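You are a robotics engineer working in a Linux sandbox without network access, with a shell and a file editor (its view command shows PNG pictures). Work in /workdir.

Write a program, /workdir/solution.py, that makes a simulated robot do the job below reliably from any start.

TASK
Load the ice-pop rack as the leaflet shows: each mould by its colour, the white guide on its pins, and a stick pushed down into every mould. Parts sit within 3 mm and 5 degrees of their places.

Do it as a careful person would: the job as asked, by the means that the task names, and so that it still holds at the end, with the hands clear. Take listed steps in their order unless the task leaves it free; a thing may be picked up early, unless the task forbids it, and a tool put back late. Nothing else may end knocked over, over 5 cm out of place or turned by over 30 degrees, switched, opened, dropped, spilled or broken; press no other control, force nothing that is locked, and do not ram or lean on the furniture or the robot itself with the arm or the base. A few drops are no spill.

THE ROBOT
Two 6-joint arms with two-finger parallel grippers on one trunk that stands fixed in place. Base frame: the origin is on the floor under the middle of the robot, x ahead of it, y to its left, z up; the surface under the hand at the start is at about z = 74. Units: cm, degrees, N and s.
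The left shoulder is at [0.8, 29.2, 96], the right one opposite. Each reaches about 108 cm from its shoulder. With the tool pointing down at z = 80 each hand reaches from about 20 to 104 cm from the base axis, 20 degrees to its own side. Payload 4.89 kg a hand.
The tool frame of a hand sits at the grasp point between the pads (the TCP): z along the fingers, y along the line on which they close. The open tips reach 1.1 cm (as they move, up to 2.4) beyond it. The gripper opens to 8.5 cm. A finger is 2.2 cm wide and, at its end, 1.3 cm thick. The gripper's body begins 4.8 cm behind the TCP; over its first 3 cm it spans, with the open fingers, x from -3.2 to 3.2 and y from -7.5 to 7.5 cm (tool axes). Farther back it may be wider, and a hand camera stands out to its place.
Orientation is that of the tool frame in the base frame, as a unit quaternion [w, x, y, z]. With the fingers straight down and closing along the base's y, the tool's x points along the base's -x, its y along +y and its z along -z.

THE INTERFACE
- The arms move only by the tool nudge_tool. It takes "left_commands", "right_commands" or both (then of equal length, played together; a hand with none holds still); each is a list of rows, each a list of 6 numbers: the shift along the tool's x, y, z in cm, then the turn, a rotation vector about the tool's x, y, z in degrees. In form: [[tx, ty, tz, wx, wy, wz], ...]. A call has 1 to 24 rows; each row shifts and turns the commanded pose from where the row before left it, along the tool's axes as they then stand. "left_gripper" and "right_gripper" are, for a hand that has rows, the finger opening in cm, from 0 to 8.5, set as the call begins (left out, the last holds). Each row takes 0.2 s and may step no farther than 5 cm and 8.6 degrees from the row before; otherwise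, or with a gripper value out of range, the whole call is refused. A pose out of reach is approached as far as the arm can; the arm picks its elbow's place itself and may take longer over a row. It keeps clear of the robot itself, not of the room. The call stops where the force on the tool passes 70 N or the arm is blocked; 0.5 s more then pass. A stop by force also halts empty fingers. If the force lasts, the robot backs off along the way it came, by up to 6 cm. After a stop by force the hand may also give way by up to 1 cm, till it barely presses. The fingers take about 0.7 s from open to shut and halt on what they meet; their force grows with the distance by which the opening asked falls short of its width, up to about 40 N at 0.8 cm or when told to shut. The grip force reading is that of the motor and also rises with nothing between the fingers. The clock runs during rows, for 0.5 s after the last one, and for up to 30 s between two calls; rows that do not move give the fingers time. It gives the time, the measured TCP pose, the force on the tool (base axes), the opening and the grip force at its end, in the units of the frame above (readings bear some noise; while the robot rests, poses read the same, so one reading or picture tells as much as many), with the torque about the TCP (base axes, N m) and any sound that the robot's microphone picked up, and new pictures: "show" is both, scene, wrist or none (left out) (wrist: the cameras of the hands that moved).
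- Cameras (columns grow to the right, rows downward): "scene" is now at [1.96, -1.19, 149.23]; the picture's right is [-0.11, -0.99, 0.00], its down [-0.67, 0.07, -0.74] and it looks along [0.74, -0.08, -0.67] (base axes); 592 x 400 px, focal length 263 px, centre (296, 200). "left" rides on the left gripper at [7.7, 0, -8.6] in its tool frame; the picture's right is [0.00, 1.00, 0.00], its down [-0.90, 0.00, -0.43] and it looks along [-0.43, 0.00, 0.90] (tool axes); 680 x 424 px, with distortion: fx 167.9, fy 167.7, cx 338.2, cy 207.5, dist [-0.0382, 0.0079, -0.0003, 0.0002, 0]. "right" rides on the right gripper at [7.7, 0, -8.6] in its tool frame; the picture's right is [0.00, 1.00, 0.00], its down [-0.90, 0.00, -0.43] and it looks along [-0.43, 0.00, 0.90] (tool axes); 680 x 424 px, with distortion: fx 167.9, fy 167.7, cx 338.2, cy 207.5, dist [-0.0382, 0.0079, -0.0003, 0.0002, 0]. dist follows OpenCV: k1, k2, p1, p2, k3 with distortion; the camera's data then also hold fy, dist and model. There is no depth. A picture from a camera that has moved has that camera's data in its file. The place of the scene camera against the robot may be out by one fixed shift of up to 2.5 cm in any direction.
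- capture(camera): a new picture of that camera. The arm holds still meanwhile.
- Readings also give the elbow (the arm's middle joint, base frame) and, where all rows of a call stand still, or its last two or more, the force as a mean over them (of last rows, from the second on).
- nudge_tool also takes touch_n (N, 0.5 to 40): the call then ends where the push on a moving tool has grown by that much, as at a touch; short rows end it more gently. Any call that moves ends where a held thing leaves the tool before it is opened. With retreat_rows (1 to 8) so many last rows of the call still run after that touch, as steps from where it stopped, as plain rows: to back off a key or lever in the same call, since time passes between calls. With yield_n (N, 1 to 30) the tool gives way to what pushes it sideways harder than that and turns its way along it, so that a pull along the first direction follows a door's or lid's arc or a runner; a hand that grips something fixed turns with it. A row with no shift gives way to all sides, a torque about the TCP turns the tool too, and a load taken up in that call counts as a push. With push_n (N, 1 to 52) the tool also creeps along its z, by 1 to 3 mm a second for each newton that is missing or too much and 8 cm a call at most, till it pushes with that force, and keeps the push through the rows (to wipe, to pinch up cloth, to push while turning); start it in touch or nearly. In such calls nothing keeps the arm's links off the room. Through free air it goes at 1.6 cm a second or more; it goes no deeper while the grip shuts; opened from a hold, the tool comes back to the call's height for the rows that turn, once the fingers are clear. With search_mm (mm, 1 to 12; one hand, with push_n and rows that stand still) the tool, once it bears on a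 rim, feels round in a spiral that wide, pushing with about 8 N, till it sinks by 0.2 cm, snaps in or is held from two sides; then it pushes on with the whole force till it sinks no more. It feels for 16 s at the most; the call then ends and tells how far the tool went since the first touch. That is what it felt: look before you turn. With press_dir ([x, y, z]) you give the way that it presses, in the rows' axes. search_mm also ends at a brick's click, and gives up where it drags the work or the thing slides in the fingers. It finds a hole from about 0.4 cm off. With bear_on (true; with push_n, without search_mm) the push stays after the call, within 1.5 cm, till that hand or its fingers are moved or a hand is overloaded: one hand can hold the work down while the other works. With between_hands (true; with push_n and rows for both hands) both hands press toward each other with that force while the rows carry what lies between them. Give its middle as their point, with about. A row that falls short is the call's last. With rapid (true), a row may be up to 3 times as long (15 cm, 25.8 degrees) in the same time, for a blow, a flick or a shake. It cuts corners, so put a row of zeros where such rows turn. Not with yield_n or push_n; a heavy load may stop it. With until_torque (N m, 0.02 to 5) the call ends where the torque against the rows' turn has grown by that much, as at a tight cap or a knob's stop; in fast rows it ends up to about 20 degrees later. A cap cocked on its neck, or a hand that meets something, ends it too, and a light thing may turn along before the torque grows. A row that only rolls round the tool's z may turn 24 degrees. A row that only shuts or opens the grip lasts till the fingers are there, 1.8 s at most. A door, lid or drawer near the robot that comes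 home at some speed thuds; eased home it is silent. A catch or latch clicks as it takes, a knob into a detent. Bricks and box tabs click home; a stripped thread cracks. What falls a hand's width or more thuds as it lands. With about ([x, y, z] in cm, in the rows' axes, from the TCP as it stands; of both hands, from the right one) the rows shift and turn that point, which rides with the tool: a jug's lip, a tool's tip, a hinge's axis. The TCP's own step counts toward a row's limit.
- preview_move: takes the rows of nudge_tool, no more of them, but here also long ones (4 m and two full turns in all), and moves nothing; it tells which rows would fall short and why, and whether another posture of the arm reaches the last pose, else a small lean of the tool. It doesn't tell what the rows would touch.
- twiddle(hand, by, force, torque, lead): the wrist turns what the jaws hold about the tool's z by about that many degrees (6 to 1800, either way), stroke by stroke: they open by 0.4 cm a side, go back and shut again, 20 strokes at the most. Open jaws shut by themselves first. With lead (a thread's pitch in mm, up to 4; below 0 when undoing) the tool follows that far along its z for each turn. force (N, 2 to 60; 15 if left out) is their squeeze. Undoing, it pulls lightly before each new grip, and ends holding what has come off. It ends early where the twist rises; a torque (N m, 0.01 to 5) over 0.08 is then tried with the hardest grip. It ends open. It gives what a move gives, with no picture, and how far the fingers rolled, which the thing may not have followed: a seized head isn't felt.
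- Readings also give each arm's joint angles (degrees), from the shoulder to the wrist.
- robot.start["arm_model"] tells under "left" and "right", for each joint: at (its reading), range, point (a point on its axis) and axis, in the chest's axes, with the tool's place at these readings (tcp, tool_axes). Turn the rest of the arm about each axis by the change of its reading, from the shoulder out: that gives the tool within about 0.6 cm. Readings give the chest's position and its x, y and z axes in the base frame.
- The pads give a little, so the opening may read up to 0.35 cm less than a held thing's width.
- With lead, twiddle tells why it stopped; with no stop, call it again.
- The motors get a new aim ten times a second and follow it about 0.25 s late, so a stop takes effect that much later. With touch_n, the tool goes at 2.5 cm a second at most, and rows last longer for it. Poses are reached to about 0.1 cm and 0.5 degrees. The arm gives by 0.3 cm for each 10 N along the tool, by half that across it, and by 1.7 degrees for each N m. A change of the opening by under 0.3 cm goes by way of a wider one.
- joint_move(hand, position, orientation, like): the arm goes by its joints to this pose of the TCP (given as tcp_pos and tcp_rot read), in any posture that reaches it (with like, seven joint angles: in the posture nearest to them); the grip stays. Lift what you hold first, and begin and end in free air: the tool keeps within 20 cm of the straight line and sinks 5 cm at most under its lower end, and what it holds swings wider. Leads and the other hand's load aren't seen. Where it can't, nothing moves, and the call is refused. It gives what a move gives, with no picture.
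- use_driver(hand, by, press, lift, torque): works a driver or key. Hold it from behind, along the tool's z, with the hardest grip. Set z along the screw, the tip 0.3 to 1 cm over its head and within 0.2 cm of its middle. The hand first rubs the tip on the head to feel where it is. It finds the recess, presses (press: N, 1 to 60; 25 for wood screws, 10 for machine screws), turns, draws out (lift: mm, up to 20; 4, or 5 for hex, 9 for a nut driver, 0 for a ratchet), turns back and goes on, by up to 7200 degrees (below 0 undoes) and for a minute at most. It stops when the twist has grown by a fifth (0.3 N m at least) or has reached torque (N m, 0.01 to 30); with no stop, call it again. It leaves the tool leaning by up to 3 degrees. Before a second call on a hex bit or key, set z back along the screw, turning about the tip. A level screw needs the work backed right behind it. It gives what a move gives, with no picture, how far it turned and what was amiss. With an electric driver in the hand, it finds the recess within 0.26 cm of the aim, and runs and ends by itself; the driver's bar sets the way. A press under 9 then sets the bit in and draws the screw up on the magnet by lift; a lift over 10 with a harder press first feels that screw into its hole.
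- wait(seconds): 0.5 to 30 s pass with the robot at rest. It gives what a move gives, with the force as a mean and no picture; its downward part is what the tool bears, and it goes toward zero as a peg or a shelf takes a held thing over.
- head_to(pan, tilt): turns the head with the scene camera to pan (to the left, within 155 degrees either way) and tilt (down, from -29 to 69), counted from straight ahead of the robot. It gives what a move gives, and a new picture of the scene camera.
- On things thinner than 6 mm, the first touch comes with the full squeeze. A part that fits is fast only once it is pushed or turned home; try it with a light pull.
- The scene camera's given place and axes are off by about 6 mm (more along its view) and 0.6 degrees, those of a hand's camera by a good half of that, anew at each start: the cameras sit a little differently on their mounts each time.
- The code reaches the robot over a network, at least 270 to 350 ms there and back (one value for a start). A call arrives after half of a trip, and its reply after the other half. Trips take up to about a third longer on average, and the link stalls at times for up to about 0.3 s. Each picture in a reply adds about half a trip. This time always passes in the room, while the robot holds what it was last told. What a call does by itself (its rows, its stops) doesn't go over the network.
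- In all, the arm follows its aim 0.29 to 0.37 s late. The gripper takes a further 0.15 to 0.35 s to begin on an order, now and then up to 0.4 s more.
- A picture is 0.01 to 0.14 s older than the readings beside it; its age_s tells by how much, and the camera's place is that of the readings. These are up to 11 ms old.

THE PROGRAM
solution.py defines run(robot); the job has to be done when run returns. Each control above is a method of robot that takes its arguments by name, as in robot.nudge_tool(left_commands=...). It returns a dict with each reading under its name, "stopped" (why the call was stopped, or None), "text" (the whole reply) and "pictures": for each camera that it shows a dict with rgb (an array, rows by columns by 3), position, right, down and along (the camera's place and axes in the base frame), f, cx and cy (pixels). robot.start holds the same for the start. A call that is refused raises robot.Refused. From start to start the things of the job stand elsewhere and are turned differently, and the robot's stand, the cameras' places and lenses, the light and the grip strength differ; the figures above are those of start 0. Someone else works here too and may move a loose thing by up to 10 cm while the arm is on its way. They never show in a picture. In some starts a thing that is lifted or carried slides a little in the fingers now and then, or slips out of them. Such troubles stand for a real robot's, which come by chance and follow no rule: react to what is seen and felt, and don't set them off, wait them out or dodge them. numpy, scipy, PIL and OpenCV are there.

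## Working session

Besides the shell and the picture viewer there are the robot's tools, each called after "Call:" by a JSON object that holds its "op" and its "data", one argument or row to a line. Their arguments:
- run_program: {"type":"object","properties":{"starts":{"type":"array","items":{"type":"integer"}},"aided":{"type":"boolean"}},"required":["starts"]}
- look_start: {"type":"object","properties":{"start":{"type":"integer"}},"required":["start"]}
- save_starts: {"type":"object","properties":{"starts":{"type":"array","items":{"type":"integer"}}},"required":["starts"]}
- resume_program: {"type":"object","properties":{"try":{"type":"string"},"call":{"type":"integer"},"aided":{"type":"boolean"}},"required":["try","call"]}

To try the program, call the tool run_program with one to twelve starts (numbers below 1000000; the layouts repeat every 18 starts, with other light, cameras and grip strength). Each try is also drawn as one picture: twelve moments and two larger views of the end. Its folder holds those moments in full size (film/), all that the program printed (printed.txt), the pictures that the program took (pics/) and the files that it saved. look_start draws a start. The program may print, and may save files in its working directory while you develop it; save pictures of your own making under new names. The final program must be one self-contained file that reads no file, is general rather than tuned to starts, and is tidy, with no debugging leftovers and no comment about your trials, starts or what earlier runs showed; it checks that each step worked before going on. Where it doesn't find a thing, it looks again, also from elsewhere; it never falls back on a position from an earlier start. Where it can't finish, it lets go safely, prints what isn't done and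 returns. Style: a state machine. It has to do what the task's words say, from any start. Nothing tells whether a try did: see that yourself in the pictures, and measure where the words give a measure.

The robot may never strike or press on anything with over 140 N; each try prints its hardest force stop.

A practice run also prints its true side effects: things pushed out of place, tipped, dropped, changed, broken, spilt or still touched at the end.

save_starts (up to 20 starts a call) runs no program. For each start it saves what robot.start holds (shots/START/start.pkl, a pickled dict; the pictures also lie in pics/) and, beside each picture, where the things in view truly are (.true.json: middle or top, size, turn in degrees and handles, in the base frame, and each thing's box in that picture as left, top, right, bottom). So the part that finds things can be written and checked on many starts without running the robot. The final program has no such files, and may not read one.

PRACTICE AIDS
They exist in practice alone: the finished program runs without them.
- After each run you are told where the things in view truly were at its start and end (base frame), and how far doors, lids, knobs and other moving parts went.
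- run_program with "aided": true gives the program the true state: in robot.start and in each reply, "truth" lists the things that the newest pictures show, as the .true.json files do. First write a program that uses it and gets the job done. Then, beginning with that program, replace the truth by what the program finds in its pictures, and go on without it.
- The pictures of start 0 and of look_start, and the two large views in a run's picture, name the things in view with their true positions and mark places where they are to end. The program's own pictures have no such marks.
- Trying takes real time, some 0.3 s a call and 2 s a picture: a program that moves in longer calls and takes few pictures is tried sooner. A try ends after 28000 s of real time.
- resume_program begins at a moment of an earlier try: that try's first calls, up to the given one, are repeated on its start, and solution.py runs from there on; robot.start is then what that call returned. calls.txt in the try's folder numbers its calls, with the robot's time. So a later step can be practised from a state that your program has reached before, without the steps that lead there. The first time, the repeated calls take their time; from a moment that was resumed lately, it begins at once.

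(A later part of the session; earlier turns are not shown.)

```bash
cd /workdir && cat src/10_geometry.py src/20_arm.py
```

```text
"""Load the ice-pop rack: moulds by colour, the guide on its pins, a stick in every mould.

Lengths are in cm and angles in degrees. A thing's own frame stands in the middle of its
foot, with z up and x along its longer side.
"""
import collections
import functools
import itertools
import math
from dataclasses import dataclass, field, replace
from enum import Enum

import cv2
import numpy as np
from scipy import fft, ndimage
from scipy.spatial.transform import Rotation

# ---------------------------------------------------------------------------- the parts

TABLE_Z = 74.0
SIZE = {
    "rack": (27.0, 16.0, 6.0),
    "mould": (5.2, 2.4, 9.5),
    "guide": (26.8, 13.2, 0.6),
    "stick": (1.0, 0.2, 11.4),
    "holder": (14.4, 9.0, 4.0),
    "tray": (20.4, 15.8, 3.2),
}
HANDLE = (4.0, 1.2, 2.8)
MOULD_FOOT, RIM_FOOT = np.array([4.12, 1.7]), 9.1
COLUMNS, ROWS = (-8.25, -2.75, 2.75, 8.25), (-3.4, 3.4)
PLACES = tuple(itertools.product(COLUMNS, ROWS))
PIN_X, PIN_TOP, LABEL_Y = 12.2, 11.8, 7.1
MOULD_SEAT, GUIDE_SEAT, STICK_SEAT = 0.7, 10.2, 4.0
TRAY_FLOOR = 0.5
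HOLDER_PLACES, HOLDER_FLOOR = tuple(itertools.product((-5.4, -1.8, 1.8, 5.4), (-2.5, 2.5))), 0.7
FLAVOURS_BY_HUE = ("hibiscus", "mamey", "pineapple", "lime")
LEAFLET_STEPS = (("lime", "mamey"), ("pineapple", "hibiscus"))
STANDING = 45.0           # a thing that leans farther lies

UP = np.array([0.0, 0.0, 1.0])
FAR = 1000.0
HANDS = ("left", "right")


# ----------------------------------------------------------------------------- geometry

def unit(v):
    return v / np.maximum(np.linalg.norm(v, axis=-1, keepdims=True), 1e-9)


def wrap(angle, period=360.0):
    return (angle + period / 2) % period - period / 2


def turn(rotvec):
    return cv2.Rodrigues(np.radians(np.asarray(rotvec, float)))[0]


def turn_z(angle):
    return turn([0, 0, angle])


def rotvec_of(matrix):
    return Rotation.from_matrix(matrix).as_rotvec(degrees=True)


class Pose:
    """A rigid placement: position p and axes R."""

    def __init__(self, p=(0, 0, 0), R=None):
        self.p = np.array(p, float)
        self.R = np.eye(3) if R is None else R

    def __matmul__(self, other):
        return Pose(self.p + self.R @ other.p, self.R @ other.R)

    def __call__(self, points):
        return np.asarray(points, float) @ self.R.T + self.p

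    def inverse(self):
        return Pose(-self.R.T @ self.p, self.R.T)

    def shifted(self, by):
        return Pose(self.p + by, self.R)

    def raised(self, by):
        return self.shifted(by * UP)

    def varied(self, x, pivot=(0, 0, 0)):
        """Shifted by x[:3] and turned by x[3:] about pivot, all in the pose's own axes."""
        R = turn(x[3:6])
        return self @ Pose(x[:3] + pivot - R @ pivot, R)

    @property
    def yaw(self):
        return math.degrees(math.atan2(-self.R[0, 1], self.R[1, 1]))

    @property
    def lean(self):
        return math.degrees(math.acos(min(1.0, max(-1.0, self.R[2, 2]))))


def upright(x, y, z, yaw):
    return Pose((x, y, z), turn_z(yaw))


def both_ways(pose):
    return [pose, pose @ upright(0, 0, 0, 180)]


def tool_axes(yaw, tilt):
    """Fingers down, then swung by tilt toward the heading yaw; the camera trails behind."""
    return turn_z(yaw) @ turn([0, -tilt, 0]) @ np.diag([-1.0, 1.0, -1.0])


@dataclass
class Box:
    pose: Pose
    half: np.ndarray

    def lattice(self, count):
        return self.pose(np.array(list(itertools.product(np.linspace(-1, 1, count), repeat=3))) * self.half)

    def balls(self, smallest=0.5):
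        """Rows of x, y, z and radius: balls that fill the box."""
        radius = self.half.min()
        spans = [np.linspace(radius - h, h - radius, 1 + math.ceil(1.6 * (h - radius) / max(radius, smallest)))
                 for h in self.half]
        centres = self.pose(list(itertools.product(*spans)))
        return np.c_[centres, np.full(len(centres), radius)]


def block(pose, size, at=(0, 0, 0)):
    """A box of that size whose foot stands at a point of the pose's frame."""
    half = np.array(size) / 2
    return Box(pose @ Pose(at + half * UP), half)


class Boxes:
    """Many boxes, for tests against many points at once."""

    def __init__(self, boxes):
        self.axes = np.array([b.pose.R for b in boxes]).reshape(-1, 3, 3)
        self.centres = np.array([b.pose.p for b in boxes]).reshape(-1, 1, 3)
        self.halves = np.array([b.half for b in boxes]).reshape(-1, 1, 3)

    def distance(self, points):
        over = np.abs((points - self.centres) @ self.axes) - self.halves
        outside = np.sqrt((np.maximum(over, 0) ** 2).sum(2))
        return (outside + np.minimum(over.max(2), 0)).min(0, initial=np.inf)

    def ranges(self, eye, rays):
        """How far the rays go from the eye till they meet a box."""
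        start, way = (eye - self.centres) @ self.axes, rays @ self.axes
        way = np.where(np.abs(way) < 1e-9, 1e-9, way)
        middle, half = -start / way, self.halves / np.abs(way)
        enter, leave = (middle - half).max(2), (middle + half).min(2)
        return np.where((enter < leave) & (leave > 0), enter, FAR).min(0, initial=FAR)

    def hide(self, eye, points):
        """Which points are hidden from the eye by one of the boxes."""
        return self.ranges(eye, unit(points - eye)) < np.linalg.norm(points - eye, axis=1) - 0.35


@dataclass(eq=False)
class Thing:
    """A part: local is its pose in its carrier, or in the room; None while that isn't known."""
    kind: str
    local: Pose = None
    carrier: object = None
    flavour: str = ""

    @property
    def name(self):
        return f"{self.flavour} {self.kind}".strip()

    @property
    def pose(self):
        return self.carrier.pose @ self.local if self.carrier and self.root.local else self.root.local

    @property
    def root(self):
        return self.carrier.root if self.carrier else self

    def put(self, pose, carrier=None):
        self.local, self.carrier = carrier.pose.inverse() @ pose if carrier else pose, carrier

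    def boxes(self, pose=None):
        pose = pose or self.pose
        boxes = [block(pose, SIZE[self.kind])]
        if self.kind == "guide":
            boxes.append(block(pose, HANDLE, (0, 0, SIZE["guide"][2])))
        if self.kind == "rack":
            for x in (-PIN_X, PIN_X):
                boxes.append(block(pose, (1.4, 1.4, GUIDE_SEAT), (x, 0, 0)))
                boxes.append(block(pose, (0.7, 0.7, PIN_TOP), (x, 0, 0)))
        return boxes


# ------------------------------------------------------------------------ hands and arms

CAMERA_AT = np.array([7.7, 0.0, -8.6])
FULL_OPENING, FINGER_WIDTH = 8.5, 2.2


def finger_reach(opening):
    """How far the tips stand beyond the tool's origin; they swing on links 5.7 cm long."""
    return min(2.4, math.sqrt(5.7 ** 2 - (opening / 2 - 0.5) ** 2) - 3.2)


def hand_boxes(opening, palm=4.8):
    """The gripper's fingers, links and body in the tool frame."""
    inner, tip = opening / 2, finger_reach(opening)
    knuckle_y, knuckle_z = min(2.95 + 1.22 * inner, 7.0), -0.1 - 0.49 * inner

    def bar(a, b, width, thickness):
        a, b = np.r_[0, a], np.r_[0, b]
        along = unit(b - a)
        axes = np.array([[1, 0, 0], np.cross(along, [1, 0, 0]), along]).T
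        return Box(Pose((a + b) / 2, axes), np.array([width, thickness, np.linalg.norm(b - a)]) / 2)

    boxes = [bar((0, -palm), (0, -14), 6.4, 7.5)]
    for s in (-1, 1):
        boxes += [
            bar((s * (inner + 0.67), tip), (s * (inner + 0.67), tip - 4.0), 2.2, 1.34),
            bar((s * (inner + 0.4), tip - 4.5), (s * knuckle_y, knuckle_z - 2.0), 2.2, 1.5),
            bar((s * knuckle_y, knuckle_z), (s * knuckle_y, knuckle_z - 3.3), 1.8, 1.7),
            bar((s * (inner + 0.75), tip - 3.9), (s * 1.3, -7.7), 3.9, 1.3),
            bar((s * (4.6 + 0.5 * inner), tip - 4.4), (s * (5.7 + 0.2 * inner), -8.5), 2.8, 1.8),
        ]
    return boxes


def hand_balls(opening, cache={}):
    key = round(opening, 1)
    if key not in cache:
        tip = finger_reach(key)
        corners = [(x, s * (key / 2 + y), tip, 0) for x in (-1.1, 1.1) for y in (0, 1.3) for s in (-1, 1)]
        camera = [(8.1, 0, -9.6, 2.8), (5.5, 0, -12.0, 2.5)]
        collar = [(*turn_z(angle)[:2, 0] * 4.3, z, 1.2) for angle in range(0, 360, 20) for z in (-9.2, -11.2, -13.2)]
        cache[key] = np.vstack([b.balls() for b in hand_boxes(key)] + [corners, camera, collar])
    return cache[key]


class Arm:
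    """Closed-form kinematics of one arm, with the elbow up and the wrist outward."""

    def __init__(self, hand, start):
        model = start["arm_model"][hand]
        point, axis = np.array(model["point"]), unit(np.array(model["axis"], float))
        wrist = point[5] + axis[5] * ((point[6] - point[5]) @ axis[5])
        self.mirror = np.array([1.0, -1.0 if hand == "left" else 1.0, 1.0])
        self.base = point[0] + np.array(start["chest position"])
        self.upper = np.linalg.norm(np.cross(point[3] - point[1], axis[1]))
        self.fore = np.linalg.norm(np.cross(point[4] - point[3], axis[1]))
        self.offset = abs((wrist - point[0]) @ axis[1])
        self.knuckle = abs((wrist - point[4]) @ axis[5])
        self.tool = abs((np.array(model["tcp"]) - wrist) @ axis[6])
        self.ranges = np.array(model["range"])[[0, 1, 3, 4, 5, 6]]

    def solve(self, pose, least_bend=13.0):
        """The joint angles and balls that cover the links, or None where out of reach."""
        x, z = pose.R[:, 0] * self.mirror, pose.R[:, 2] * self.mirror
        wrist = (pose.p - self.base) * self.mirror - self.tool * z
        radius = math.hypot(wrist[0], wrist[1])
        if radius < self.offset + 5:
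            return None
        swing = math.atan2(wrist[1], wrist[0]) - math.asin(self.offset / radius)
        c, s = math.cos(swing), math.sin(swing)
        out, side = np.array([c, s, 0]), np.array([-s, c, 0])
        forward, rise = -z[2], z @ out
        link = (forward * out + rise * UP) / max(math.hypot(forward, rise), 1e-6)
        end = wrist - self.knuckle * link - self.offset * side
        r, h = end @ out, end[2]
        cosine = (r * r + h * h - self.upper ** 2 - self.fore ** 2) / (2 * self.upper * self.fore)
        if not -1 < cosine < math.cos(math.radians(least_bend)):
            return None
        bend = math.acos(cosine)
        lift = math.atan2(r, h) - math.atan2(self.fore * math.sin(bend), self.upper + self.fore * cosine)
        pitch = lift + bend + math.atan2(rise, forward)
        roll = math.atan2(-np.linalg.det([link, x, z]), -link @ x)
        angles = np.degrees([swing, lift, bend, pitch, math.acos(np.clip(z @ side, -1, 1)), roll])
        if (angles < self.ranges[:, 0] + 3).any() or (angles > self.ranges[:, 1] - 3).any():
            return None
        elbow = self.upper * (math.sin(lift) * out + math.cos(lift) * UP)
        joint = end + self.offset * side
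        centres = np.array([wrist + 8 * z, wrist + 4 * z, wrist, wrist - 2 * z, wrist - 5 * link,
                            joint, joint - 2 * link, end + 9 * side, end - 1.3 * side, end + 4.5 * side, end]
                           + [end + (elbow - end) * k / 8 for k in range(1, 9)])
        radii = np.r_[np.full(9, 4.4), 5.3, 5.3, np.linspace(4.4, 6.3, 8)]
        return angles, np.c_[centres * self.mirror + self.base, radii]
```

```bash
cd /workdir && cat src/50_rig.py src/52_body.py src/35_fallen.py src/35_sticks.py src/34_table.py; cat dev/trace.py; cat dev/drop2.py
```

```text
# ----------------------------------------------------------------------------- the robot

ROWS_PER_CALL = 24


class Rig:
    """The robot, moved through poses of its tools in the base frame."""

    def __init__(self, robot):
        self.robot, self.reading = robot, robot.start
        self.aim = {hand: self.pose(hand) for hand in HANDS}

    def pose(self, hand):
        w, x, y, z = self.reading[f"{hand}_tcp_rot"]
        return Pose(self.reading[f"{hand}_tcp_pos"], Rotation.from_quat([x, y, z, w]).as_matrix())

    def opening(self, hand):
        return self.reading[f"{hand}_opening"]

    def force(self, hand):
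        return np.array(self.reading.get(f"{hand}_mean force") or self.reading[f"{hand}_contact_force"])

    @property
    def touched(self):
        """Whether the last move ended at a touch that it was told to stop at."""
        return "row's line" in (self.reading["stopped"] or "")

    def follow(self, hand, poses, rest=0, opening=None, touch=None, look=False):
        """Play a row for each pose and then rest; True where the hand got to the last pose."""
        start = self.aim[hand]
        aims = [start] + poses + (poses[-1:] or [start]) * rest
        steps = [a.inverse() @ b for a, b in zip(aims, aims[1:])]
        rows = [[round(float(v), 5) for v in (*s.p, *rotvec_of(s.R))] for s in steps]
        options = {f"{hand}_gripper": opening, "touch_n": touch}
        options = {name: float(value) for name, value in options.items() if value is not None}
        while rows:
            batch, rows = rows[:ROWS_PER_CALL], rows[ROWS_PER_CALL:]
            show = "wrist" if look and not rows else "none"
            self.reading = self.robot.nudge_tool(**{f"{hand}_commands": batch}, show=show, **options)
            options.pop(f"{hand}_gripper", None)
            if self.reading["stopped"]:
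                break
        return self._track_aim(hand, start, aims[-1], 0.7 * look)

    def _track_aim(self, hand, start, end, trust):
        """Keep the aim equal to the robot's commanded pose, which no reading gives."""
        now, stopped = self.pose(hand), self.reading["stopped"]
        slip = rotvec_of(end.R.T @ now.R)
        if self.touched:
            way = unit(end.p - start.p)
            self.aim[hand] = start.shifted(way * ((now.p - start.p) @ way))
        elif stopped or np.linalg.norm(now.p - end.p) > 2.0 or np.linalg.norm(slip) > 5.0:
            self.aim[hand] = now
        else:
            self.aim[hand] = Pose(end.p + trust * (now.p - end.p), end.R @ turn(trust * slip))
            return True
        return False

    def move(self, hand, pose, step=4.6, **options):
        return self.follow(hand, glide(self.aim[hand], pose, step), **options)

    def sink(self, hand, depths, touch, up=UP):
        """Go straight down, to one of the depths with each row; True where nothing was touched."""
        return self.follow(hand, [self.aim[hand].shifted(-depth * up) for depth in depths], rest=1, touch=touch)

    def rise(self, hand, height, up=UP, **options):
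        """Go straight up, gently at first, till the tool is at that height."""
        start = self.aim[hand]
        length = max(0, height - start.p[2]) / max(up[2], 0.5)
        poses = [start.shifted(by * up) for by in (0.2, 0.6, 1.4) if by < length] or [start]
        return self.follow(hand, poses + glide(poses[-1], start.shifted(length * up), step=3.0), **options)

    def grips(self, hand, width):
        """Whether the shut fingers stand as far apart as a thing of that width keeps them."""
        if self.reading["stopped"] and not self.touched:
            self.follow(hand, [], rest=4)
        return 0.4 * width < self.opening(hand) < width + 0.6

    def set_fingers(self, hand, opening):
        self.follow(hand, [], rest=4, opening=opening)

    def picture(self, hand):
        """The picture that the last move brought, else a new one."""
        if hand not in (self.reading.get("pictures") or {}):
            self.follow(hand, [], rest=2, look=True)
        return self.reading["pictures"][hand]


PARKING = {"left": Pose((40, 45, 108), tool_axes(0, 0)), "right": Pose((36, -30, 108), tool_axes(0, 0))}


class Body:
    """The robot in its world: it travels along planned routes and takes views."""

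    def __init__(self, robot, world):
        self.rig, self.world = Rig(robot), world
        self.planner = Planner(world, {hand: Arm(hand, robot.start) for hand in HANDS})
        self.cameras = {hand: Camera(robot.start["pictures"][hand]) for hand in HANDS}
        self.grippers = {hand: Thing("gripper", self.rig.pose(hand)) for hand in HANDS}

    def load(self, hand):
        return [thing for thing in self.world.things() if thing.carrier is self.grippers[hand]]

    def view(self, hand):
        picture = self.rig.picture(hand)
        self.grippers[hand].put(self.rig.pose(hand))
        return View(picture, self.cameras[hand], self.rig.pose(hand), self.rig.opening(hand))

    def _route(self, hand, start, end, opening):
        load = self.load(hand)
        balls = [hand_balls(opening)] + [box.balls() for thing in load for box in thing.boxes(thing.local)]
        return self.planner.space(load).route(hand, start, end, np.vstack(balls))

    def _go(self, hand, pose, opening=None, look=False):
        start, width = self.rig.aim[hand], self.rig.opening(hand) if opening is None else opening
        route = self._route(hand, start, pose, width)
        if route is None:
            legs = [self._route(hand, start, PARKING[hand], width), self._route(hand, PARKING[hand], pose, width)]
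            route = None if None in legs else legs[0] + legs[1]
        return route is not None and self.rig.follow(hand, route, rest=2 * look, opening=opening, look=look)

    def park(self, hand):
        return np.linalg.norm(self.rig.pose(hand).p - PARKING[hand].p) < 2 or self._go(hand, PARKING[hand])

    def travel(self, hand, pose, opening=None, look=False):
        """Take the hand to a pose, once the other one is out of the way; True where it got there."""
        return self.park(HANDS[hand == "left"]) and self._go(hand, pose, opening, look)

    def views_from(self, stations):
        """A view from each empty hand and pose that can be reached."""
        return [self.view(hand) for hand, pose in filter(None, stations)
                if not self.load(hand) and self.travel(hand, pose, FULL_OPENING, look=True)]

    def views_of(self, target, hands=HANDS, yaws=(0,), distance=23):
        space, hands = self.planner.space(), [hand for hand in hands if not self.load(hand)]
        return self.views_from([space.vantage(target, hands, yaw, distance) for yaw in yaws])

    def views_round(self, target, radius, distance, bearing=0):
        """Views of a point from places round it, far enough apart to tell its height."""
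        space, hands = self.planner.space(), [hand for hand in HANDS if not self.load(hand)]
        offsets = [turn_z(bearing + angle) @ (radius, 0, 0) for angle in (-45, -135, 135, 45)]
        stations = [space.vantage(target + offset * (0.7, 1, 0), hands, 0, distance) for offset in offsets]
        return self.views_from(sorted(filter(None, stations), key=lambda station: station[0]))

# --------------------------------------------------------------- things that lie anyhow

def likeness(kind, flavour_hue, rgb, no_table):
    """For each pixel, from -1 to 1: how much it looks like that kind of thing.

    Colours are judged against the table's wood, from which a stick differs only by being paler.
    """
    image = cv2.GaussianBlur(np.float32(rgb), (0, 0), 0.7)
    hue, saturation, value = hsv(image)
    glaring = value > 0.97
    wood = wood_mask(image, ~glaring)
    wood_hue, wood_saturation = (np.median(x[wood]) for x in (hue, saturation)) if wood.any() else (33, 0.47)
    vivid = saturation / wood_saturation
    if kind == "mould":
        off = np.abs(wrap(hue - flavour_hue)) - 60 * np.maximum(0, 0.4 - value) - 10 * glaring
        margins = [(14 - off) / 4, (vivid - np.where(np.abs(hue - wood_hue - 2) < 10, 1.4, 0.6)) / 0.15]
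    elif kind == "stick":
        margins = [(np.where(no_table, 1.4, 0.92) - vivid) / 0.15, (vivid - np.where(glaring, 0.22, 0.38)) / 0.15,
                   (hue - wood_hue + np.where(no_table, 7, 4)) / 4, (66 - hue) / 4]
    else:
        margins = [(0.22 - saturation) / 0.05, (value - 0.45) / 0.1]
    return cv2.morphologyEx(np.float32(np.clip(np.min(margins, 0), -1, 1)), cv2.MORPH_OPEN, np.ones((3, 3)))


class Clue:
    """What a view tells of a sought thing. Known things hide it; their outlines and lookalikes tell nothing."""

    def __init__(self, view, kind, flavour_hue, known, alike, plain):
        self.view, self.eye = view, view.eye
        rays = view.camera.rays() @ self.eye.R.T
        known, alike, plain = (cv2.resize(np.float32(boxes.ranges(self.eye.p, rays.reshape(-1, 3))).reshape(rays.shape[:2]),
                                          view.camera.size, interpolation=cv2.INTER_NEAREST) for boxes in (known, alike, plain))
        like = likeness(kind, flavour_hue, view.rgb, plain < FAR)
        outlines = cv2.morphologyEx(np.uint8(plain < FAR), cv2.MORPH_GRADIENT, np.ones((7, 7))) > 0
        explained = (alike < np.minimum(known + 0.1, FAR)) | (outlines & (kind == "stick"))
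        self.like, self.ranges = np.where(explained, np.minimum(like, 0), like), np.where(view.blind, 0, known + 0.4)
        _, saturation, value = hsv(view.rgb)
        self.white = np.clip(np.minimum((0.42 - saturation) / 0.15, (value - 0.5) / 0.15), -1, 1)

    def read(self, points, white=False):
        """The likeness or the whiteness at points, nought where they are hidden, and which of them aren't."""
        local = self.eye.inverse()(points)
        pixels = self.view.camera.pixels(local)
        seen = np.linalg.norm(local, axis=-1) < remap(self.ranges, pixels, cv2.INTER_NEAREST)
        return seen * remap(self.white if white else self.like, pixels, cv2.INTER_LINEAR), seen


CORNERS = {kind: block(Pose(), SIZE[kind]).lattice(2) for kind in ("stick", "guide")}
CORNERS["mould"] = (oval(MOULD_FOOT, 0, ANY, 16, power=4) + oval(SIZE["mould"], RIM_FOOT, ANY, 16, power=4)).points
RIM_BAND = oval(SIZE["mould"], 9.32, ANY, 20, power=4)


def contour(corners, eyes, count=40):
    """For each eye, evenly spread points on a convex thing's outline, and their outward sides."""
    ahead = unit(eyes)
    across = unit(np.cross(ahead, (0.5, 0.9, 0.1)))
    plane = np.stack([across, np.cross(ahead, across)], 2)
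    flat = corners @ plane / (np.linalg.norm(eyes, axis=1)[:, None] - ahead @ corners.T)[..., None]
    bearings = np.linspace(0, 2 * np.pi, 25)
    hull = corners[(flat @ [np.cos(bearings), np.sin(bearings)]).argmax(1)]
    sides = np.diff(hull, axis=1)
    lengths = np.linalg.norm(sides @ plane, axis=2)
    ends = lengths.cumsum(1)
    spots = ends[:, -1:] * (np.arange(count) + 0.5) / count
    index = np.arange(len(eyes))[:, None], (spots[..., None] > ends[:, None]).sum(2)
    points = hull[:, 1:][index] - sides[index] * ((ends[index] - spots) / lengths[index])[..., None]
    return points, unit(np.cross(sides[index], eyes[:, None] - points))


def evidence(kind, clues, middles, axes):
    """For each clue and pose: how much of the thing's outline shows there, and how much of it should."""
    half, shown, seen = SIZE[kind][2] / 2 * UP, [], []
    for clue in clues:
        eyes = ((clue.eye.p - middles)[:, None] @ axes)[:, 0]
        points, outward = contour(CORNERS[kind] - half, eyes)
        probes = [points - 0.25 * outward, points + 0.25 * outward, points * (0.4, 0.4, 0.8)]
        (inner, visible), (outer, _), (core, _) = (clue.read(middles[:, None] + p @ axes.transpose(0, 2, 1)) for p in probes)
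        shown.append((0.65 * inner + (0.35 * core - 0.6 * outer) * visible).mean(1))
        seen.append(visible.mean(1))
        if kind == "mould":
            rim = clue.read(middles[:, None] + (RIM_BAND.points - half) @ axes.transpose(0, 2, 1), white=True)[0]
            shown[-1] += 0.4 * (rim * (unit(eyes - half) @ RIM_BAND.outward.T > 0.2)).mean(1)
    return np.array(shown), np.array(seen)


def merit(kind, clues, middles, axes):
    """The evidence, less that of the best clue, which alone tells no depth; lying flat is likelier."""
    shown = evidence(kind, clues, middles, axes)[0]
    askew = np.sqrt(np.maximum(1 - np.abs(axes[:, 2]).max(1), 0))
    return shown.sum(0) - 0.7 * shown.max(0) - 0.15 * len(clues) * np.minimum(askew, 0.2)


def climb(kind, clues, middles, axes, rng):
    """Improve poses by random steps, dropping the poorer ones on the way; gives the best one."""
    size = np.array(SIZE[kind])
    spread = np.r_[0.3 + size / 12, [1.5 / np.delete(size, k).max() for k in range(3)]]
    for left in np.geomspace(len(middles), 1, 30).round().astype(int):
        count = 400 // len(middles)
        steps = rng.normal(size=(len(middles), count, 6)) * spread * 0.03 ** rng.random((len(middles), count, 1))
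        steps *= (rng.random(steps.shape) < 0.6) & (np.arange(count) > 0)[:, None]
        tried = ((middles[:, None] + steps[..., :3] @ axes.transpose(0, 2, 1)).reshape(-1, 3),
                 axes.repeat(count, 0) @ Rotation.from_rotvec(steps[..., 3:].reshape(-1, 3)).as_matrix())
        merits = merit(kind, clues, *tried).reshape(-1, count)
        kept = np.argsort(-merits.max(1))[:left]
        middles, axes = (each[kept * count + merits[kept].argmax(1)] for each in tried)
    return middles[0], axes[0]


def laid(headings, leans, rolls):
    return Rotation.from_euler("ZYZ", np.c_[headings, leans, rolls], degrees=True).as_matrix()


def locate(kind, clues, middle, radius):
    """The pose near a point in which the clues show a thing best."""
    rng, (cell, count) = np.random.default_rng(0), (0.35, 30000) if kind == "stick" else (0.8, 6000)
    grid = Grid(np.subtract(middle[:2], radius), np.add(middle[:2], radius), cell)
    points = np.array([grid.points(TABLE_Z + z) for z in np.arange(0.1, 18, cell)])
    weights = np.maximum(sum(clue.read(points)[0] for clue in clues) / len(clues), 1e-3).ravel() ** 3.0
    middles = points.reshape(-1, 3)[rng.choice(weights.size, count, p=weights / weights.sum())]
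    leans = np.where(rng.random(count) < 0.5, rng.choice((0, 90), count), rng.uniform(0, 180, count))
    axes = laid(rng.uniform(0, 360, count), leans, rng.choice((0, 90, 90), count))
    best = np.argsort(-merit(kind, clues, middles, axes))[:60]
    middle, axes = climb(kind, clues, middles[best], axes[best], rng)
    heading = math.degrees(math.atan2(axes[1, 2], axes[0, 2]))
    others = np.array(list(itertools.product((heading, heading + 180), (45, 70, 90, 120), (0, 90))))
    axes = np.vstack([[axes, axes @ turn([180, 0, 0])], laid(*others.T)])
    middle, axes = climb(kind, clues, np.tile(middle, (len(axes), 1)), axes, rng)
    if kind != "mould" and axes[2, 2] < 0:
        axes = axes @ turn([180, 0, 0])
    if kind == "stick" and axes[2, 2] < 0.9:
        axes = axes @ turn_z(-math.degrees(math.atan2(axes[2, 0], axes[2, 1])))
    return Pose(middle, axes) @ Pose(-SIZE[kind][2] / 2 * UP)


def plainness(kind, clues, pose):
    """How plainly the clues show a thing at a pose (1.6 at the most), and how many full sights of it they give."""
    shown, seen = evidence(kind, clues, pose(SIZE[kind][2] / 2 * UP)[None], pose.R[None])
    return float(shown.sum() / (seen.sum() + 0.05)), float(seen.sum())

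# -------------------------------------------------------------------------------- sticks

def tip_offset(view, pose, pad_axis):
    """How far the tip of a held stick shows from where its pose has it, across the line of sight.

    The tip has to stand against the bare white of the guide. None where it doesn't show.
    """
    width, step = np.abs(pad_axis) @ SIZE["stick"], 0.04
    radius = (sum(SIZE["stick"][:2]) - width) / 2
    sight_line = unit(pose(radius * UP) - view.eye.p)
    side = pose.R @ pad_axis
    side = unit(side - sight_line * (side @ sight_line))
    up = np.cross(sight_line, side)
    up *= np.sign(up @ pose.R[:, 2])
    ups, sides = np.arange(-2.0, 2.4, step), np.arange(-1.6, 1.6 + step / 2, step)
    pixels = view.project(pose(radius * UP) + (ups[:, None, None] - radius) * up + sides[:, None] * side)
    darkness = -np.log(view.colours(pixels)[..., 2] + 20)
    band, flank = max(3, round(width / step)), round((width / 2 + 0.25) / step)
    middle, beside = (ndimage.uniform_filter1d(darkness, size, axis=1) for size in (band, 4))
    ridge = middle - np.maximum(np.roll(beside, flank, 1), np.roll(beside, -flank, 1))
    total = np.cumsum(ridge * view.clear(pixels), 0)
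    body, first, before, beyond = ((np.roll(total, -n, 0) - total) / n for n in (22, 8, -8, -12))
    score = (np.minimum(body, body - beyond) + (first - before) / 2) * (np.abs(ups) < 1.45)[:, None] * (np.abs(sides) < 0.5)
    i, j = np.unravel_index(score.argmax(), score.shape)
    return (ups[i] + step / 2) * up + sides[j] * side if score[i, j] > 0.15 else None

# ----------------------------------------------------------------------------- the table

def wood_mask(colours, chosen):
    """Which of the chosen colours are the table's wood."""
    hue, saturation, value = hsv(colours)
    wood = (chosen & (hue > 26) & (hue < np.where(value > 0.97, 62, 50)) & (saturation > 0.25) & (saturation < 0.7)
            & (value > np.where(saturation > 0.42, 0.25, 0.5)))
    return wood & (saturation > 0.7 * np.median(saturation[wood])) if wood.any() else wood


class Table:
    """A map of the table's top: its edges, the wall at its right and the things of other jobs."""

    def __init__(self, views, things):
        self.grid = grid = Grid((36, -90), (130, 64), 0.5)
        points = grid.points(TABLE_Z)
        known = Boxes([Box(b.pose, b.half + 0.5) for thing in things for b in thing.boxes()])
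        pictured, seen, wood = np.zeros((3,) + points.shape[:2], int)
        for view in views:
            pixels = view.project(points)
            clear = view.clear(pixels) & (view.sharpness(points) > 1.0)
            pictured += clear
            clear[clear] = ~known.hide(view.eye.p, points[clear])
            seen += clear
            wood += wood_mask(view.colours(pixels), clear)
        bare = wood > seen / 3
        top = np.zeros(bare.shape, np.uint8)
        wide = np.argwhere(ndimage.binary_opening(bare, np.ones((7, 7))))
        cv2.fillConvexPoly(top, cv2.convexHull(np.int32(wide[:, ::-1])), 1)
        rows = top.sum(1) > top.sum(1).max() / 2
        self.wall = np.median(grid.ys[top[rows].argmax(1)]) - 1.2
        strange = ~bare & (top.cumsum(0) > 3) & (grid.ys > self.wall + 4) & ((seen > 0) | (pictured == 0))
        strange = ndimage.binary_opening(strange, np.ones((4, 4)))
        strange[-1] = True
        self._from_strangers = np.float32(ndimage.distance_transform_edt(~strange) * grid.cell)
        self._from_edges = np.float32(ndimage.distance_transform_edt(top) * grid.cell)

    def from_strangers(self, points):
        return self.grid.read(self._from_strangers, points)

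    def from_edges(self, points):
        return self.grid.read(self._from_edges, points)


# ======================================================================== development only
import pickle, traceback, time as _time
_T = open("trace.txt", "w"); _LOG = []
np.set_printoptions(precision=2, suppress=True, linewidth=200)
class _Proxy:
    def __init__(s, robot): s._r = robot; s.start = robot.start; s.Refused = robot.Refused; s.n = 0; s.t = 0; s.keep("start", {}, robot.start)
    def keep(s, name, kw, r):
        d = {k: v for k, v in r.items() if k != "pictures"}
        d["pictures"] = {h: {k: v for k, v in p.items() if k != "rgb"} for h, p in (r.get("pictures") or {}).items()}
        d["call"] = (name, kw); _LOG.append(d); s.t = r["time"]; s.last = r
    def __getattr__(s, name):
        f = getattr(s._r, name)
        def g(**kw):
            r = f(**kw); s.n += 1; s.keep(name, kw, r)
            heard = [l for l in r["text"].splitlines() if "heard" in l]
            if (r["stopped"] and "row's line" not in r["stopped"]) or heard:
                h = "left" if "left_commands" in kw else "right"
                _note("  STOP", str(r["stopped"])[:60], heard, np.array(r[h + "_tcp_pos"]), "F", np.array(r[h + "_contact_force"]), r[h + "_opening"])
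            return r
        return g
def _note(*a):
    print(f"[{_P.n} {_P.t:.0f}]", *a, file=_T, flush=True)
def _truth(thing):
    T = [t for t in _P.last.get("truth") or [] if t["name"].endswith({"holder": "xx", "tray": "xx"}.get(thing.kind, thing.kind))]
    if not T or thing.pose is None: return ""
    c = thing.pose(UP * {"rack": 5.9, "mould": 4.75, "guide": 1.7, "stick": 5.7}[thing.kind])
    t = min(T, key=lambda t: np.linalg.norm(np.array(t["centre"]) - c))
    return f"err {c - t['centre']} lean {thing.pose.lean:.1f}/{t['tilt']} dyaw {wrap(thing.pose.yaw - t['yaw'], 90):.1f}"
_adjust = adjust; _last = []
def adjust(fits, *a, **k):
    _adjust(fits, *a, **k); _last.extend(fits)
def _wrap(cls, name):
    f = getattr(cls, name)
    def g(self, thing, *a, **k):
        _last.clear(); r = f(self, thing, *a, **k)
        _note("  " + name, thing.name, r, *(f"{x.support:.2f}/{x.sought} d{x.change}" for x in _last[:1] + sorted(_last[1:], key=lambda x: -x.support)[:1]), _truth(thing), *([f"local {thing.local.p}"] if name in ("track_held", "track_tip") else []))
        return r
    setattr(cls, name, g)
for _n in ("track", "track_held", "track_tip", "stands", "find"): _wrap(World, _n)
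def _state(name):
    f = getattr(Job, name)
    def g(self):
        t0 = _time.process_time(); r = f(self); t = self.transfer; extra = ""
        if name == "choose" and r is State.APPROACH:
            g_ = t.grasp; extra = f"{t.thing.name} at {t.thing.pose.p} {g_.hand} w{g_.width} tilt {np.degrees(np.arctan2(-g_.tool.R[2,0], -g_.tool.R[2,2])):.0f} yaw {g_.on(t.thing.pose).yaw:.0f} cost {t.cost:.1f} goal {t.goal.carrier and t.goal.carrier.kind} {t.goal.local.p}"
        if name == "survey": extra = str({h: c.error for h, c in self.body.cameras.items()})
        _note(name.upper(), "->", r.name, f"cpu {_time.process_time() - t0:.1f}", extra)
        _LOG[-1]["world"] = [(x.kind, x.flavour, x.pose.p, x.pose.R, x.carrier and x.carrier.kind) for x in self.world.things()]
        _LOG[-1]["errors"] = {h: c.error.copy() for h, c in self.body.cameras.items()}
        return r
    setattr(Job, name, g)
for _s in State:
    if _s is not State.DONE: _state(_s.value)
_press = Job.press
def _p(self, unloaded):
    n = _P.n; h0 = self.foot_height(); r = _press(self, unloaded)
    _note(f"  press {r} {h0:.2f}->{self.foot_height():.2f}", *(np.round(np.array(x.get(self.hand + "_mean force", [0, 0, 0])) - unloaded, 1) for x in _LOG[n + 1:])); return r
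Job.press = _p
_print = print
def print(*a, **k):
    _print(*a, **k)
    if "file" not in k: _note("  PRINT", *a)
_run = run
def run(robot):
    global _P
    _P = _Proxy(robot)
    try: _run(_P)
    except Exception: _print(traceback.format_exc()[-900:]); _note(traceback.format_exc())
    pickle.dump(_LOG, open("log.pkl", "wb"))

# ---- experiment: let some things go at random moments and photograph where they land
def _drop_run(self):
    rng = np.random.default_rng(int(abs(self.rig.pose("left").p.sum() * 1000 + self.body.cameras["left"].focal[0] * 1000)))
    self.survey(); w = self.world
    gone, count, seen = [], collections.Counter(), []
    drop = {"mould": {int(rng.integers(0, 3)), int(rng.integers(3, 6)), 7}, "guide": set(), "stick": {0, 2, 4, 6}}
    steps_left = w.steps_left
    w.steps_left = lambda: [s for s in ([t for t in step if t not in gone] for step in steps_left()) if s]
    state = State.CHOOSE
    while state is not State.DONE:
        if state is State.SEARCH and all(t.kind in ("mould", "stick") for t in w.missing):
            for t in list(w.missing):
                gone.append(t); last = w.missing.pop(t); n0 = _P.n
                self.body.views_round(last.p * [1, 1, 0] + (TABLE_Z + 4) * UP, 13, 27)
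                n1 = _P.n
                known = [x.pose(SIZE[x.kind][2] / 2 * UP) for x in w.things() if x.kind == t.kind] + seen
                T = [x for r in _LOG[n0 + 1:] for x in r.get("truth") or [] if x["name"].endswith(t.kind) and t.flavour in x["name"]
                     and all(math.dist(x["centre"], k) > 1.3 for k in known)]
                if T:
                    c = np.array(T[-1]["centre"]); seen.append(c)
                    if c[2] > 70: self.body.views_round(c, 10, 21, 45)
                _LOG[-1]["dropped"] = (t.kind, t.flavour, last.p, n0, n1, T and T[-1]); _note("DROPPED", t.name, last.p, T and (T[-1]["centre"], T[-1]["tilt"]))
            state = State.CHOOSE
        if state is State.TURN_BACK and self.thing.kind == "guide": return
        if self.setbacks > 12: return
        if state is State.CARRY and self.transfer.tries == 0:
            count[self.thing.kind] += 1
            if count[self.thing.kind] - 1 in drop[self.thing.kind]:
                h, end = self.hand, self.planner.lookout(self.transfer)
                route = self.body._route(h, self.rig.aim[h], end, self.transfer.grasp.width) or []
                k = int(np.clip(rng.uniform(-0.5, 1.3), 0, 1) * len(route))
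                if k: self.rig.follow(h, route[:k])
                here = self.rig.pose(h) @ self.thing.local
                self.rig.follow(h, route[k:k + 3], rest=2, opening=self.transfer.grasp.width + 0.5)
                self.thing.put(here); w.forget(self.thing); self.rig.rise(h, self.rig.aim[h].p[2] + 3)
                state = State.CHOOSE
        state = getattr(self, state.value)()
Job.run = _drop_run
```

```bash
cd /workdir && cat src/30_view.py; cat t45.py; cat rl.py; cat build.sh; ls
```

```text
# ------------------------------------------------------------------------------ pictures

class Camera:
    """A hand camera's lens, and the error of its mount: a shift and a turn in its own axes."""

    def __init__(self, picture):
        self.size = picture["rgb"].shape[1::-1]
        self.focal = np.array([picture["f"], picture.get("fy", picture["f"])])
        self.centre = np.array([picture["cx"], picture["cy"]]) - 0.5
        self.dist = np.array(picture.get("dist", np.zeros(5)), float)
        self.error = np.zeros(6)
        self._blind = {}

    def pixels(self, local):
        depth = np.maximum(local[..., 2], np.hypot(local[..., 0], local[..., 1]) / 3 + 1e-6)
        x, y = local[..., 0] / depth, local[..., 1] / depth
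        r, (k1, k2, p1, p2, k3) = x * x + y * y, self.dist
        gain = 1 + r * (k1 + r * (k2 + r * k3))
        bent = np.stack([x * gain + 2 * p1 * x * y + p2 * (r + 2 * x * x),
                         y * gain + 2 * p2 * x * y + p1 * (r + 2 * y * y)], -1)
        return bent * self.focal + self.centre

    def rays(self):
        """The lines of sight of every other pixel, by rows and columns."""
        pixels = np.dstack(np.meshgrid(*(np.arange(0.5, n, 2) for n in self.size)))
        flat = cv2.undistortPoints(((pixels - self.centre) / self.focal).reshape(-1, 1, 2), np.eye(3), self.dist)
        return unit(np.dstack([flat.reshape(pixels.shape), np.ones(pixels.shape[:2])]))

    def blind(self, opening, mount):
        """The pixels that the gripper or the picture's border takes."""
        key = round(opening, 1)
        if key not in self._blind:
            mask = np.zeros(self.size[::-1], np.uint8)
            for box in hand_boxes(key, palm=6.1):
                local = mount.inverse()(box.lattice(7))
                local = local[local[:, 2] > np.hypot(local[:, 0], local[:, 1]) / 3]
                if len(local):
                    cv2.fillConvexPoly(mask, cv2.convexHull(self.pixels(local).round().astype(np.int32)), 1)
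            mask[[0, -1]] = mask[:, [0, -1]] = 1
            self._blind[key] = cv2.dilate(mask, np.ones((5, 5), np.uint8))
        return self._blind[key]


class View:
    """One picture of a hand camera, with the hand's pose as it was taken."""

    def __init__(self, picture, camera, tool, opening):
        axes = np.array([picture["right"], picture["down"], picture["along"]]).T
        self.nominal = Pose(picture["position"], Rotation.from_matrix(axes).as_matrix())
        self.camera, self.tool = camera, tool
        self.rgb = np.asarray(picture["rgb"], np.uint8)
        self.blind = camera.blind(opening, tool.inverse() @ self.nominal)

    @property
    def eye(self):
        return self.nominal.varied(self.camera.error)

    def project(self, points):
        return self.camera.pixels(self.eye.inverse()(points))

    def clear(self, pixels):
        return remap(self.blind, pixels, cv2.INTER_NEAREST) == 0

    def colours(self, pixels):
        return remap(self.rgb, pixels, cv2.INTER_CUBIC).astype(np.float32)

    def sees(self, points, boxes=None):
        seen = self.clear(self.project(points))
        return seen if boxes is None else seen & ~boxes.hide(self.eye.p, points)

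    def sharpness(self, points):
        """Pixels to the cm at points of a level plane, in the poorer direction."""
        way = points - self.eye.p
        return self.camera.focal[0] * np.abs(way[..., 2]) / (way ** 2).sum(-1)


def remap(image, pixels, mode):
    grid = pixels.astype(np.float32).reshape(-1, pixels.shape[-2], 2)
    values = cv2.remap(image, grid[..., 0], grid[..., 1], mode, borderMode=cv2.BORDER_REPLICATE)
    return values.reshape(pixels.shape[:-1] + image.shape[2:])


class Grid:
    """Cells of a level plane; the first index runs along x, the second along y."""

    def __init__(self, low, high, cell):
        self.low, self.cell = np.array(low, float), cell
        self.xs, self.ys = (np.arange(a, b, cell) for a, b in zip(low, high))

    def points(self, z):
        x, y = np.meshgrid(self.xs, self.ys, indexing="ij")
        return np.stack([x, y, np.full(x.shape, z)], -1)

    def read(self, values, points):
        index = (points[..., 1::-1] - self.low[::-1]) / self.cell
        return remap(values, index, cv2.INTER_LINEAR)
exec(open('/workdir/load.py').read())
kind=sys.argv[1]
def desc(t):
    g=t.grasp; return f"{g.hand} w{g.width} grip {g.grip} low {g.low} tilt {np.degrees(np.arctan2(-g.tool.R[2,0], -g.tool.R[2,2])):.0f} cost {t.cost:.1f} -> {t.goal.carrier and t.goal.carrier.kind} short {t.short}"
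for key,(w,t,arms) in pickle.load(open(f'fallen_{kind}{sys.argv[2]}.pkl','rb')).items():
    if len(sys.argv)>3 and '%s/%d'%key not in sys.argv[3:]: continue
    p=Planner(w,arms); t0=time.time()
    if kind=='stick' and t.pose.lean>STANDING: p.choose_top(t)
    tr=p.next_transfer([t]); c=t.pose(SIZE[kind][2]/2*UP)
    print(*key,np.round(c),round(t.pose.lean),len(p.space([t]).picks(kind,t.pose)),len(w.seats(t,w.rack)),tr and desc(tr),'%.0fs'%(time.time()-t0),flush=True)
exec(open('/workdir/load.py').read())
class Run:
        s.path=path if '/' in path else 'runs/'+path; s.L=pickle.load(open(s.path+'/log.pkl','rb')); s.cams={}
        F=[f for f in sorted(glob.glob(s.path+'/pics/*.png'),key=lambda f:int(f.split('/')[-1].split('_')[0])) if 'scene' not in f and '/000_' not in f]; s.files=dict(zip(s.pics(),F))
        s.err=next((r['errors'] for r in reversed(s.L) if 'errors' in r),None)
    def view(s,i,h=None):
        r=s.L[i]; h=h or [k for k in r['pictures'] if k!='scene'][0]; p=dict(r['pictures'][h])
        p['rgb']=np.array(Image.open(s.files[i]).convert('RGB'))
        if h not in s.cams:
            s.cams[h]=Camera(p)
            if s.err: s.cams[h].error=s.err[h].copy()
        v=View(p,s.cams[h],tool_of(r,h),r[h+'_opening']); v.hand=h; v.i=i; v.truth=r.get('truth'); v.opening=r[h+'_opening']; return v
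    def pics(s): return [i for i,r in enumerate(s.L) if i and any(k!='scene' for k in r['pictures'])]
    def world(s,i):
        for r in s.L[i::-1]:
            if 'world' in r: return [(k,f,Pose(p,R),c) for k,f,p,R,c in r['world']]
def crop(v,box,z=4,pts=()):
    x0,y0,x1,y1=box; im=cv2.resize(v.rgb[y0:y1,x0:x1],None,fx=z,fy=z,interpolation=cv2.INTER_CUBIC)
    for px,col in pts:
        for p in px: cv2.circle(im,tuple(np.int32(((p-[x0,y0]+.5)*z-.5)*16)),int(16*1.3),col,-1,cv2.LINE_AA,4)
    return im
def grips(R,kind):
    """(held pose by world+measured tool, pad axis, picture indices before first stop/open)"""
    out=[]
    for i,r in enumerate(R.L):
        kw=r['call'][1]
        for h in HANDS:
            if kw.get(h+'_gripper')==0.0:
                t=tool_of(r,h); k,f,p,c=min([w for w in R.world(i-1) if w[0] in HANDLING],key=lambda w:np.linalg.norm(w[2](HANDLING[w[0]].grip*UP)-t.p))
                if k!=kind: continue
                held=t.inverse()@p; g=min([g for g in grasps_of(kind) if g.twist==0],key=lambda g:np.linalg.norm(rotvec_of(g.tool.R@held.R))); nom=g.tool.inverse()
                d=held(HANDLING[k].grip*UP)-nom(HANDLING[k].grip*UP); rv=rotvec_of(held.R@nom.R.T)
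                gp=nom(HANDLING[k].grip*UP); Rr=turn([0,rv[1],0])@nom.R; held=Pose(gp+d*[1,0,1]-Rr@(HANDLING[k].grip*UP),Rr)
                js=[]
                for j in range(i+1,len(R.L)):
                    if R.L[j]['stopped'] or R.L[j]['call'][1].get(h+'_gripper'): break
                    if R.L[j]['pictures']: js.append(j)
                out.append((held,g,js,f))
    return out
def mkworld(R,i):
    w=World(); W=R.world(i); sticks=[]
    for k,f,p,c in W:
        if k in('rack','guide','holder','tray') and c is None: getattr(w,k).put(p)
    it=iter(w.sticks)
    for k,f,p,c in W:
        car={None:None,'rack':w.rack,'holder':w.holder,'gripper':None}[c]
        if k=='mould': m=Thing('mould',flavour=f); m.put(p,car); w.moulds.append(m)
        if k=='stick': next(it).put(p,car)
        if k=='guide': w.guide.put(p,car)
    return w
def show_fit(v,fit,box,z=4,reach=.15):
    s=sight(v,fit.edges,fit.pose,reach,fit.boxes); P=fit.edges.at(fit.pose).points; f=(unit((fit.pose.inverse()(v.eye.p)-fit.edges.points)*[1,1,0])*fit.edges.outward).sum(1)
    k=v.sees(P,fit.boxes)&(f>=fit.edges.facing[:,0])&(f<=fit.edges.facing[:,1]); good=np.abs(s.linearise(fit.pose)[0])<.9
    return crop(v,box,z,[(v.project(P[k]),(255,0,0)),(s.pixels[good],(0,255,255))])
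#!/bin/bash
# build.sh [dev files...]: solution.py = src/*.py (+ dev files)
cd /workdir; cat src/*.py "$@" > solution.py; python3 -c "import ast;ast.parse(open('solution.py').read())" && wc -l solution.py
build.sh
dev
dev.py
drops.py
ev.py
explore1.py
fallen_mould0.pkl
fallen_mould1.pkl
fallen_stick0.pkl
fallen_stick1.pkl
jumps.py
lay.py
load.py
lt.py
pics
rl.py
runs
sh.py
shots
slides.py
solution.py
src
start0
stick_axes.pkl
sub.py
t1.py
t10.py
t11.py
t12.py
t13.py
t14.py
t15.py
t16.py
t17.py
t18.py
t19.py
t2.py
t20.py
t21.py
t22.py
t23.py
t24.py
t25.py
t26.py
t27.py
t3.py
t30.py
t31.py
t32.py
t33.py
t34.py
t35.py
t36.py
t37.py
t38.py
t39.py
t4.py
t40.py
t41.py
t42.py
t43.py
t44.py
t45.py
t5.py
t6.py
t7.py
t8.py
t9.py
tplan.py
tplan2.py
up.py
xlib.py
```

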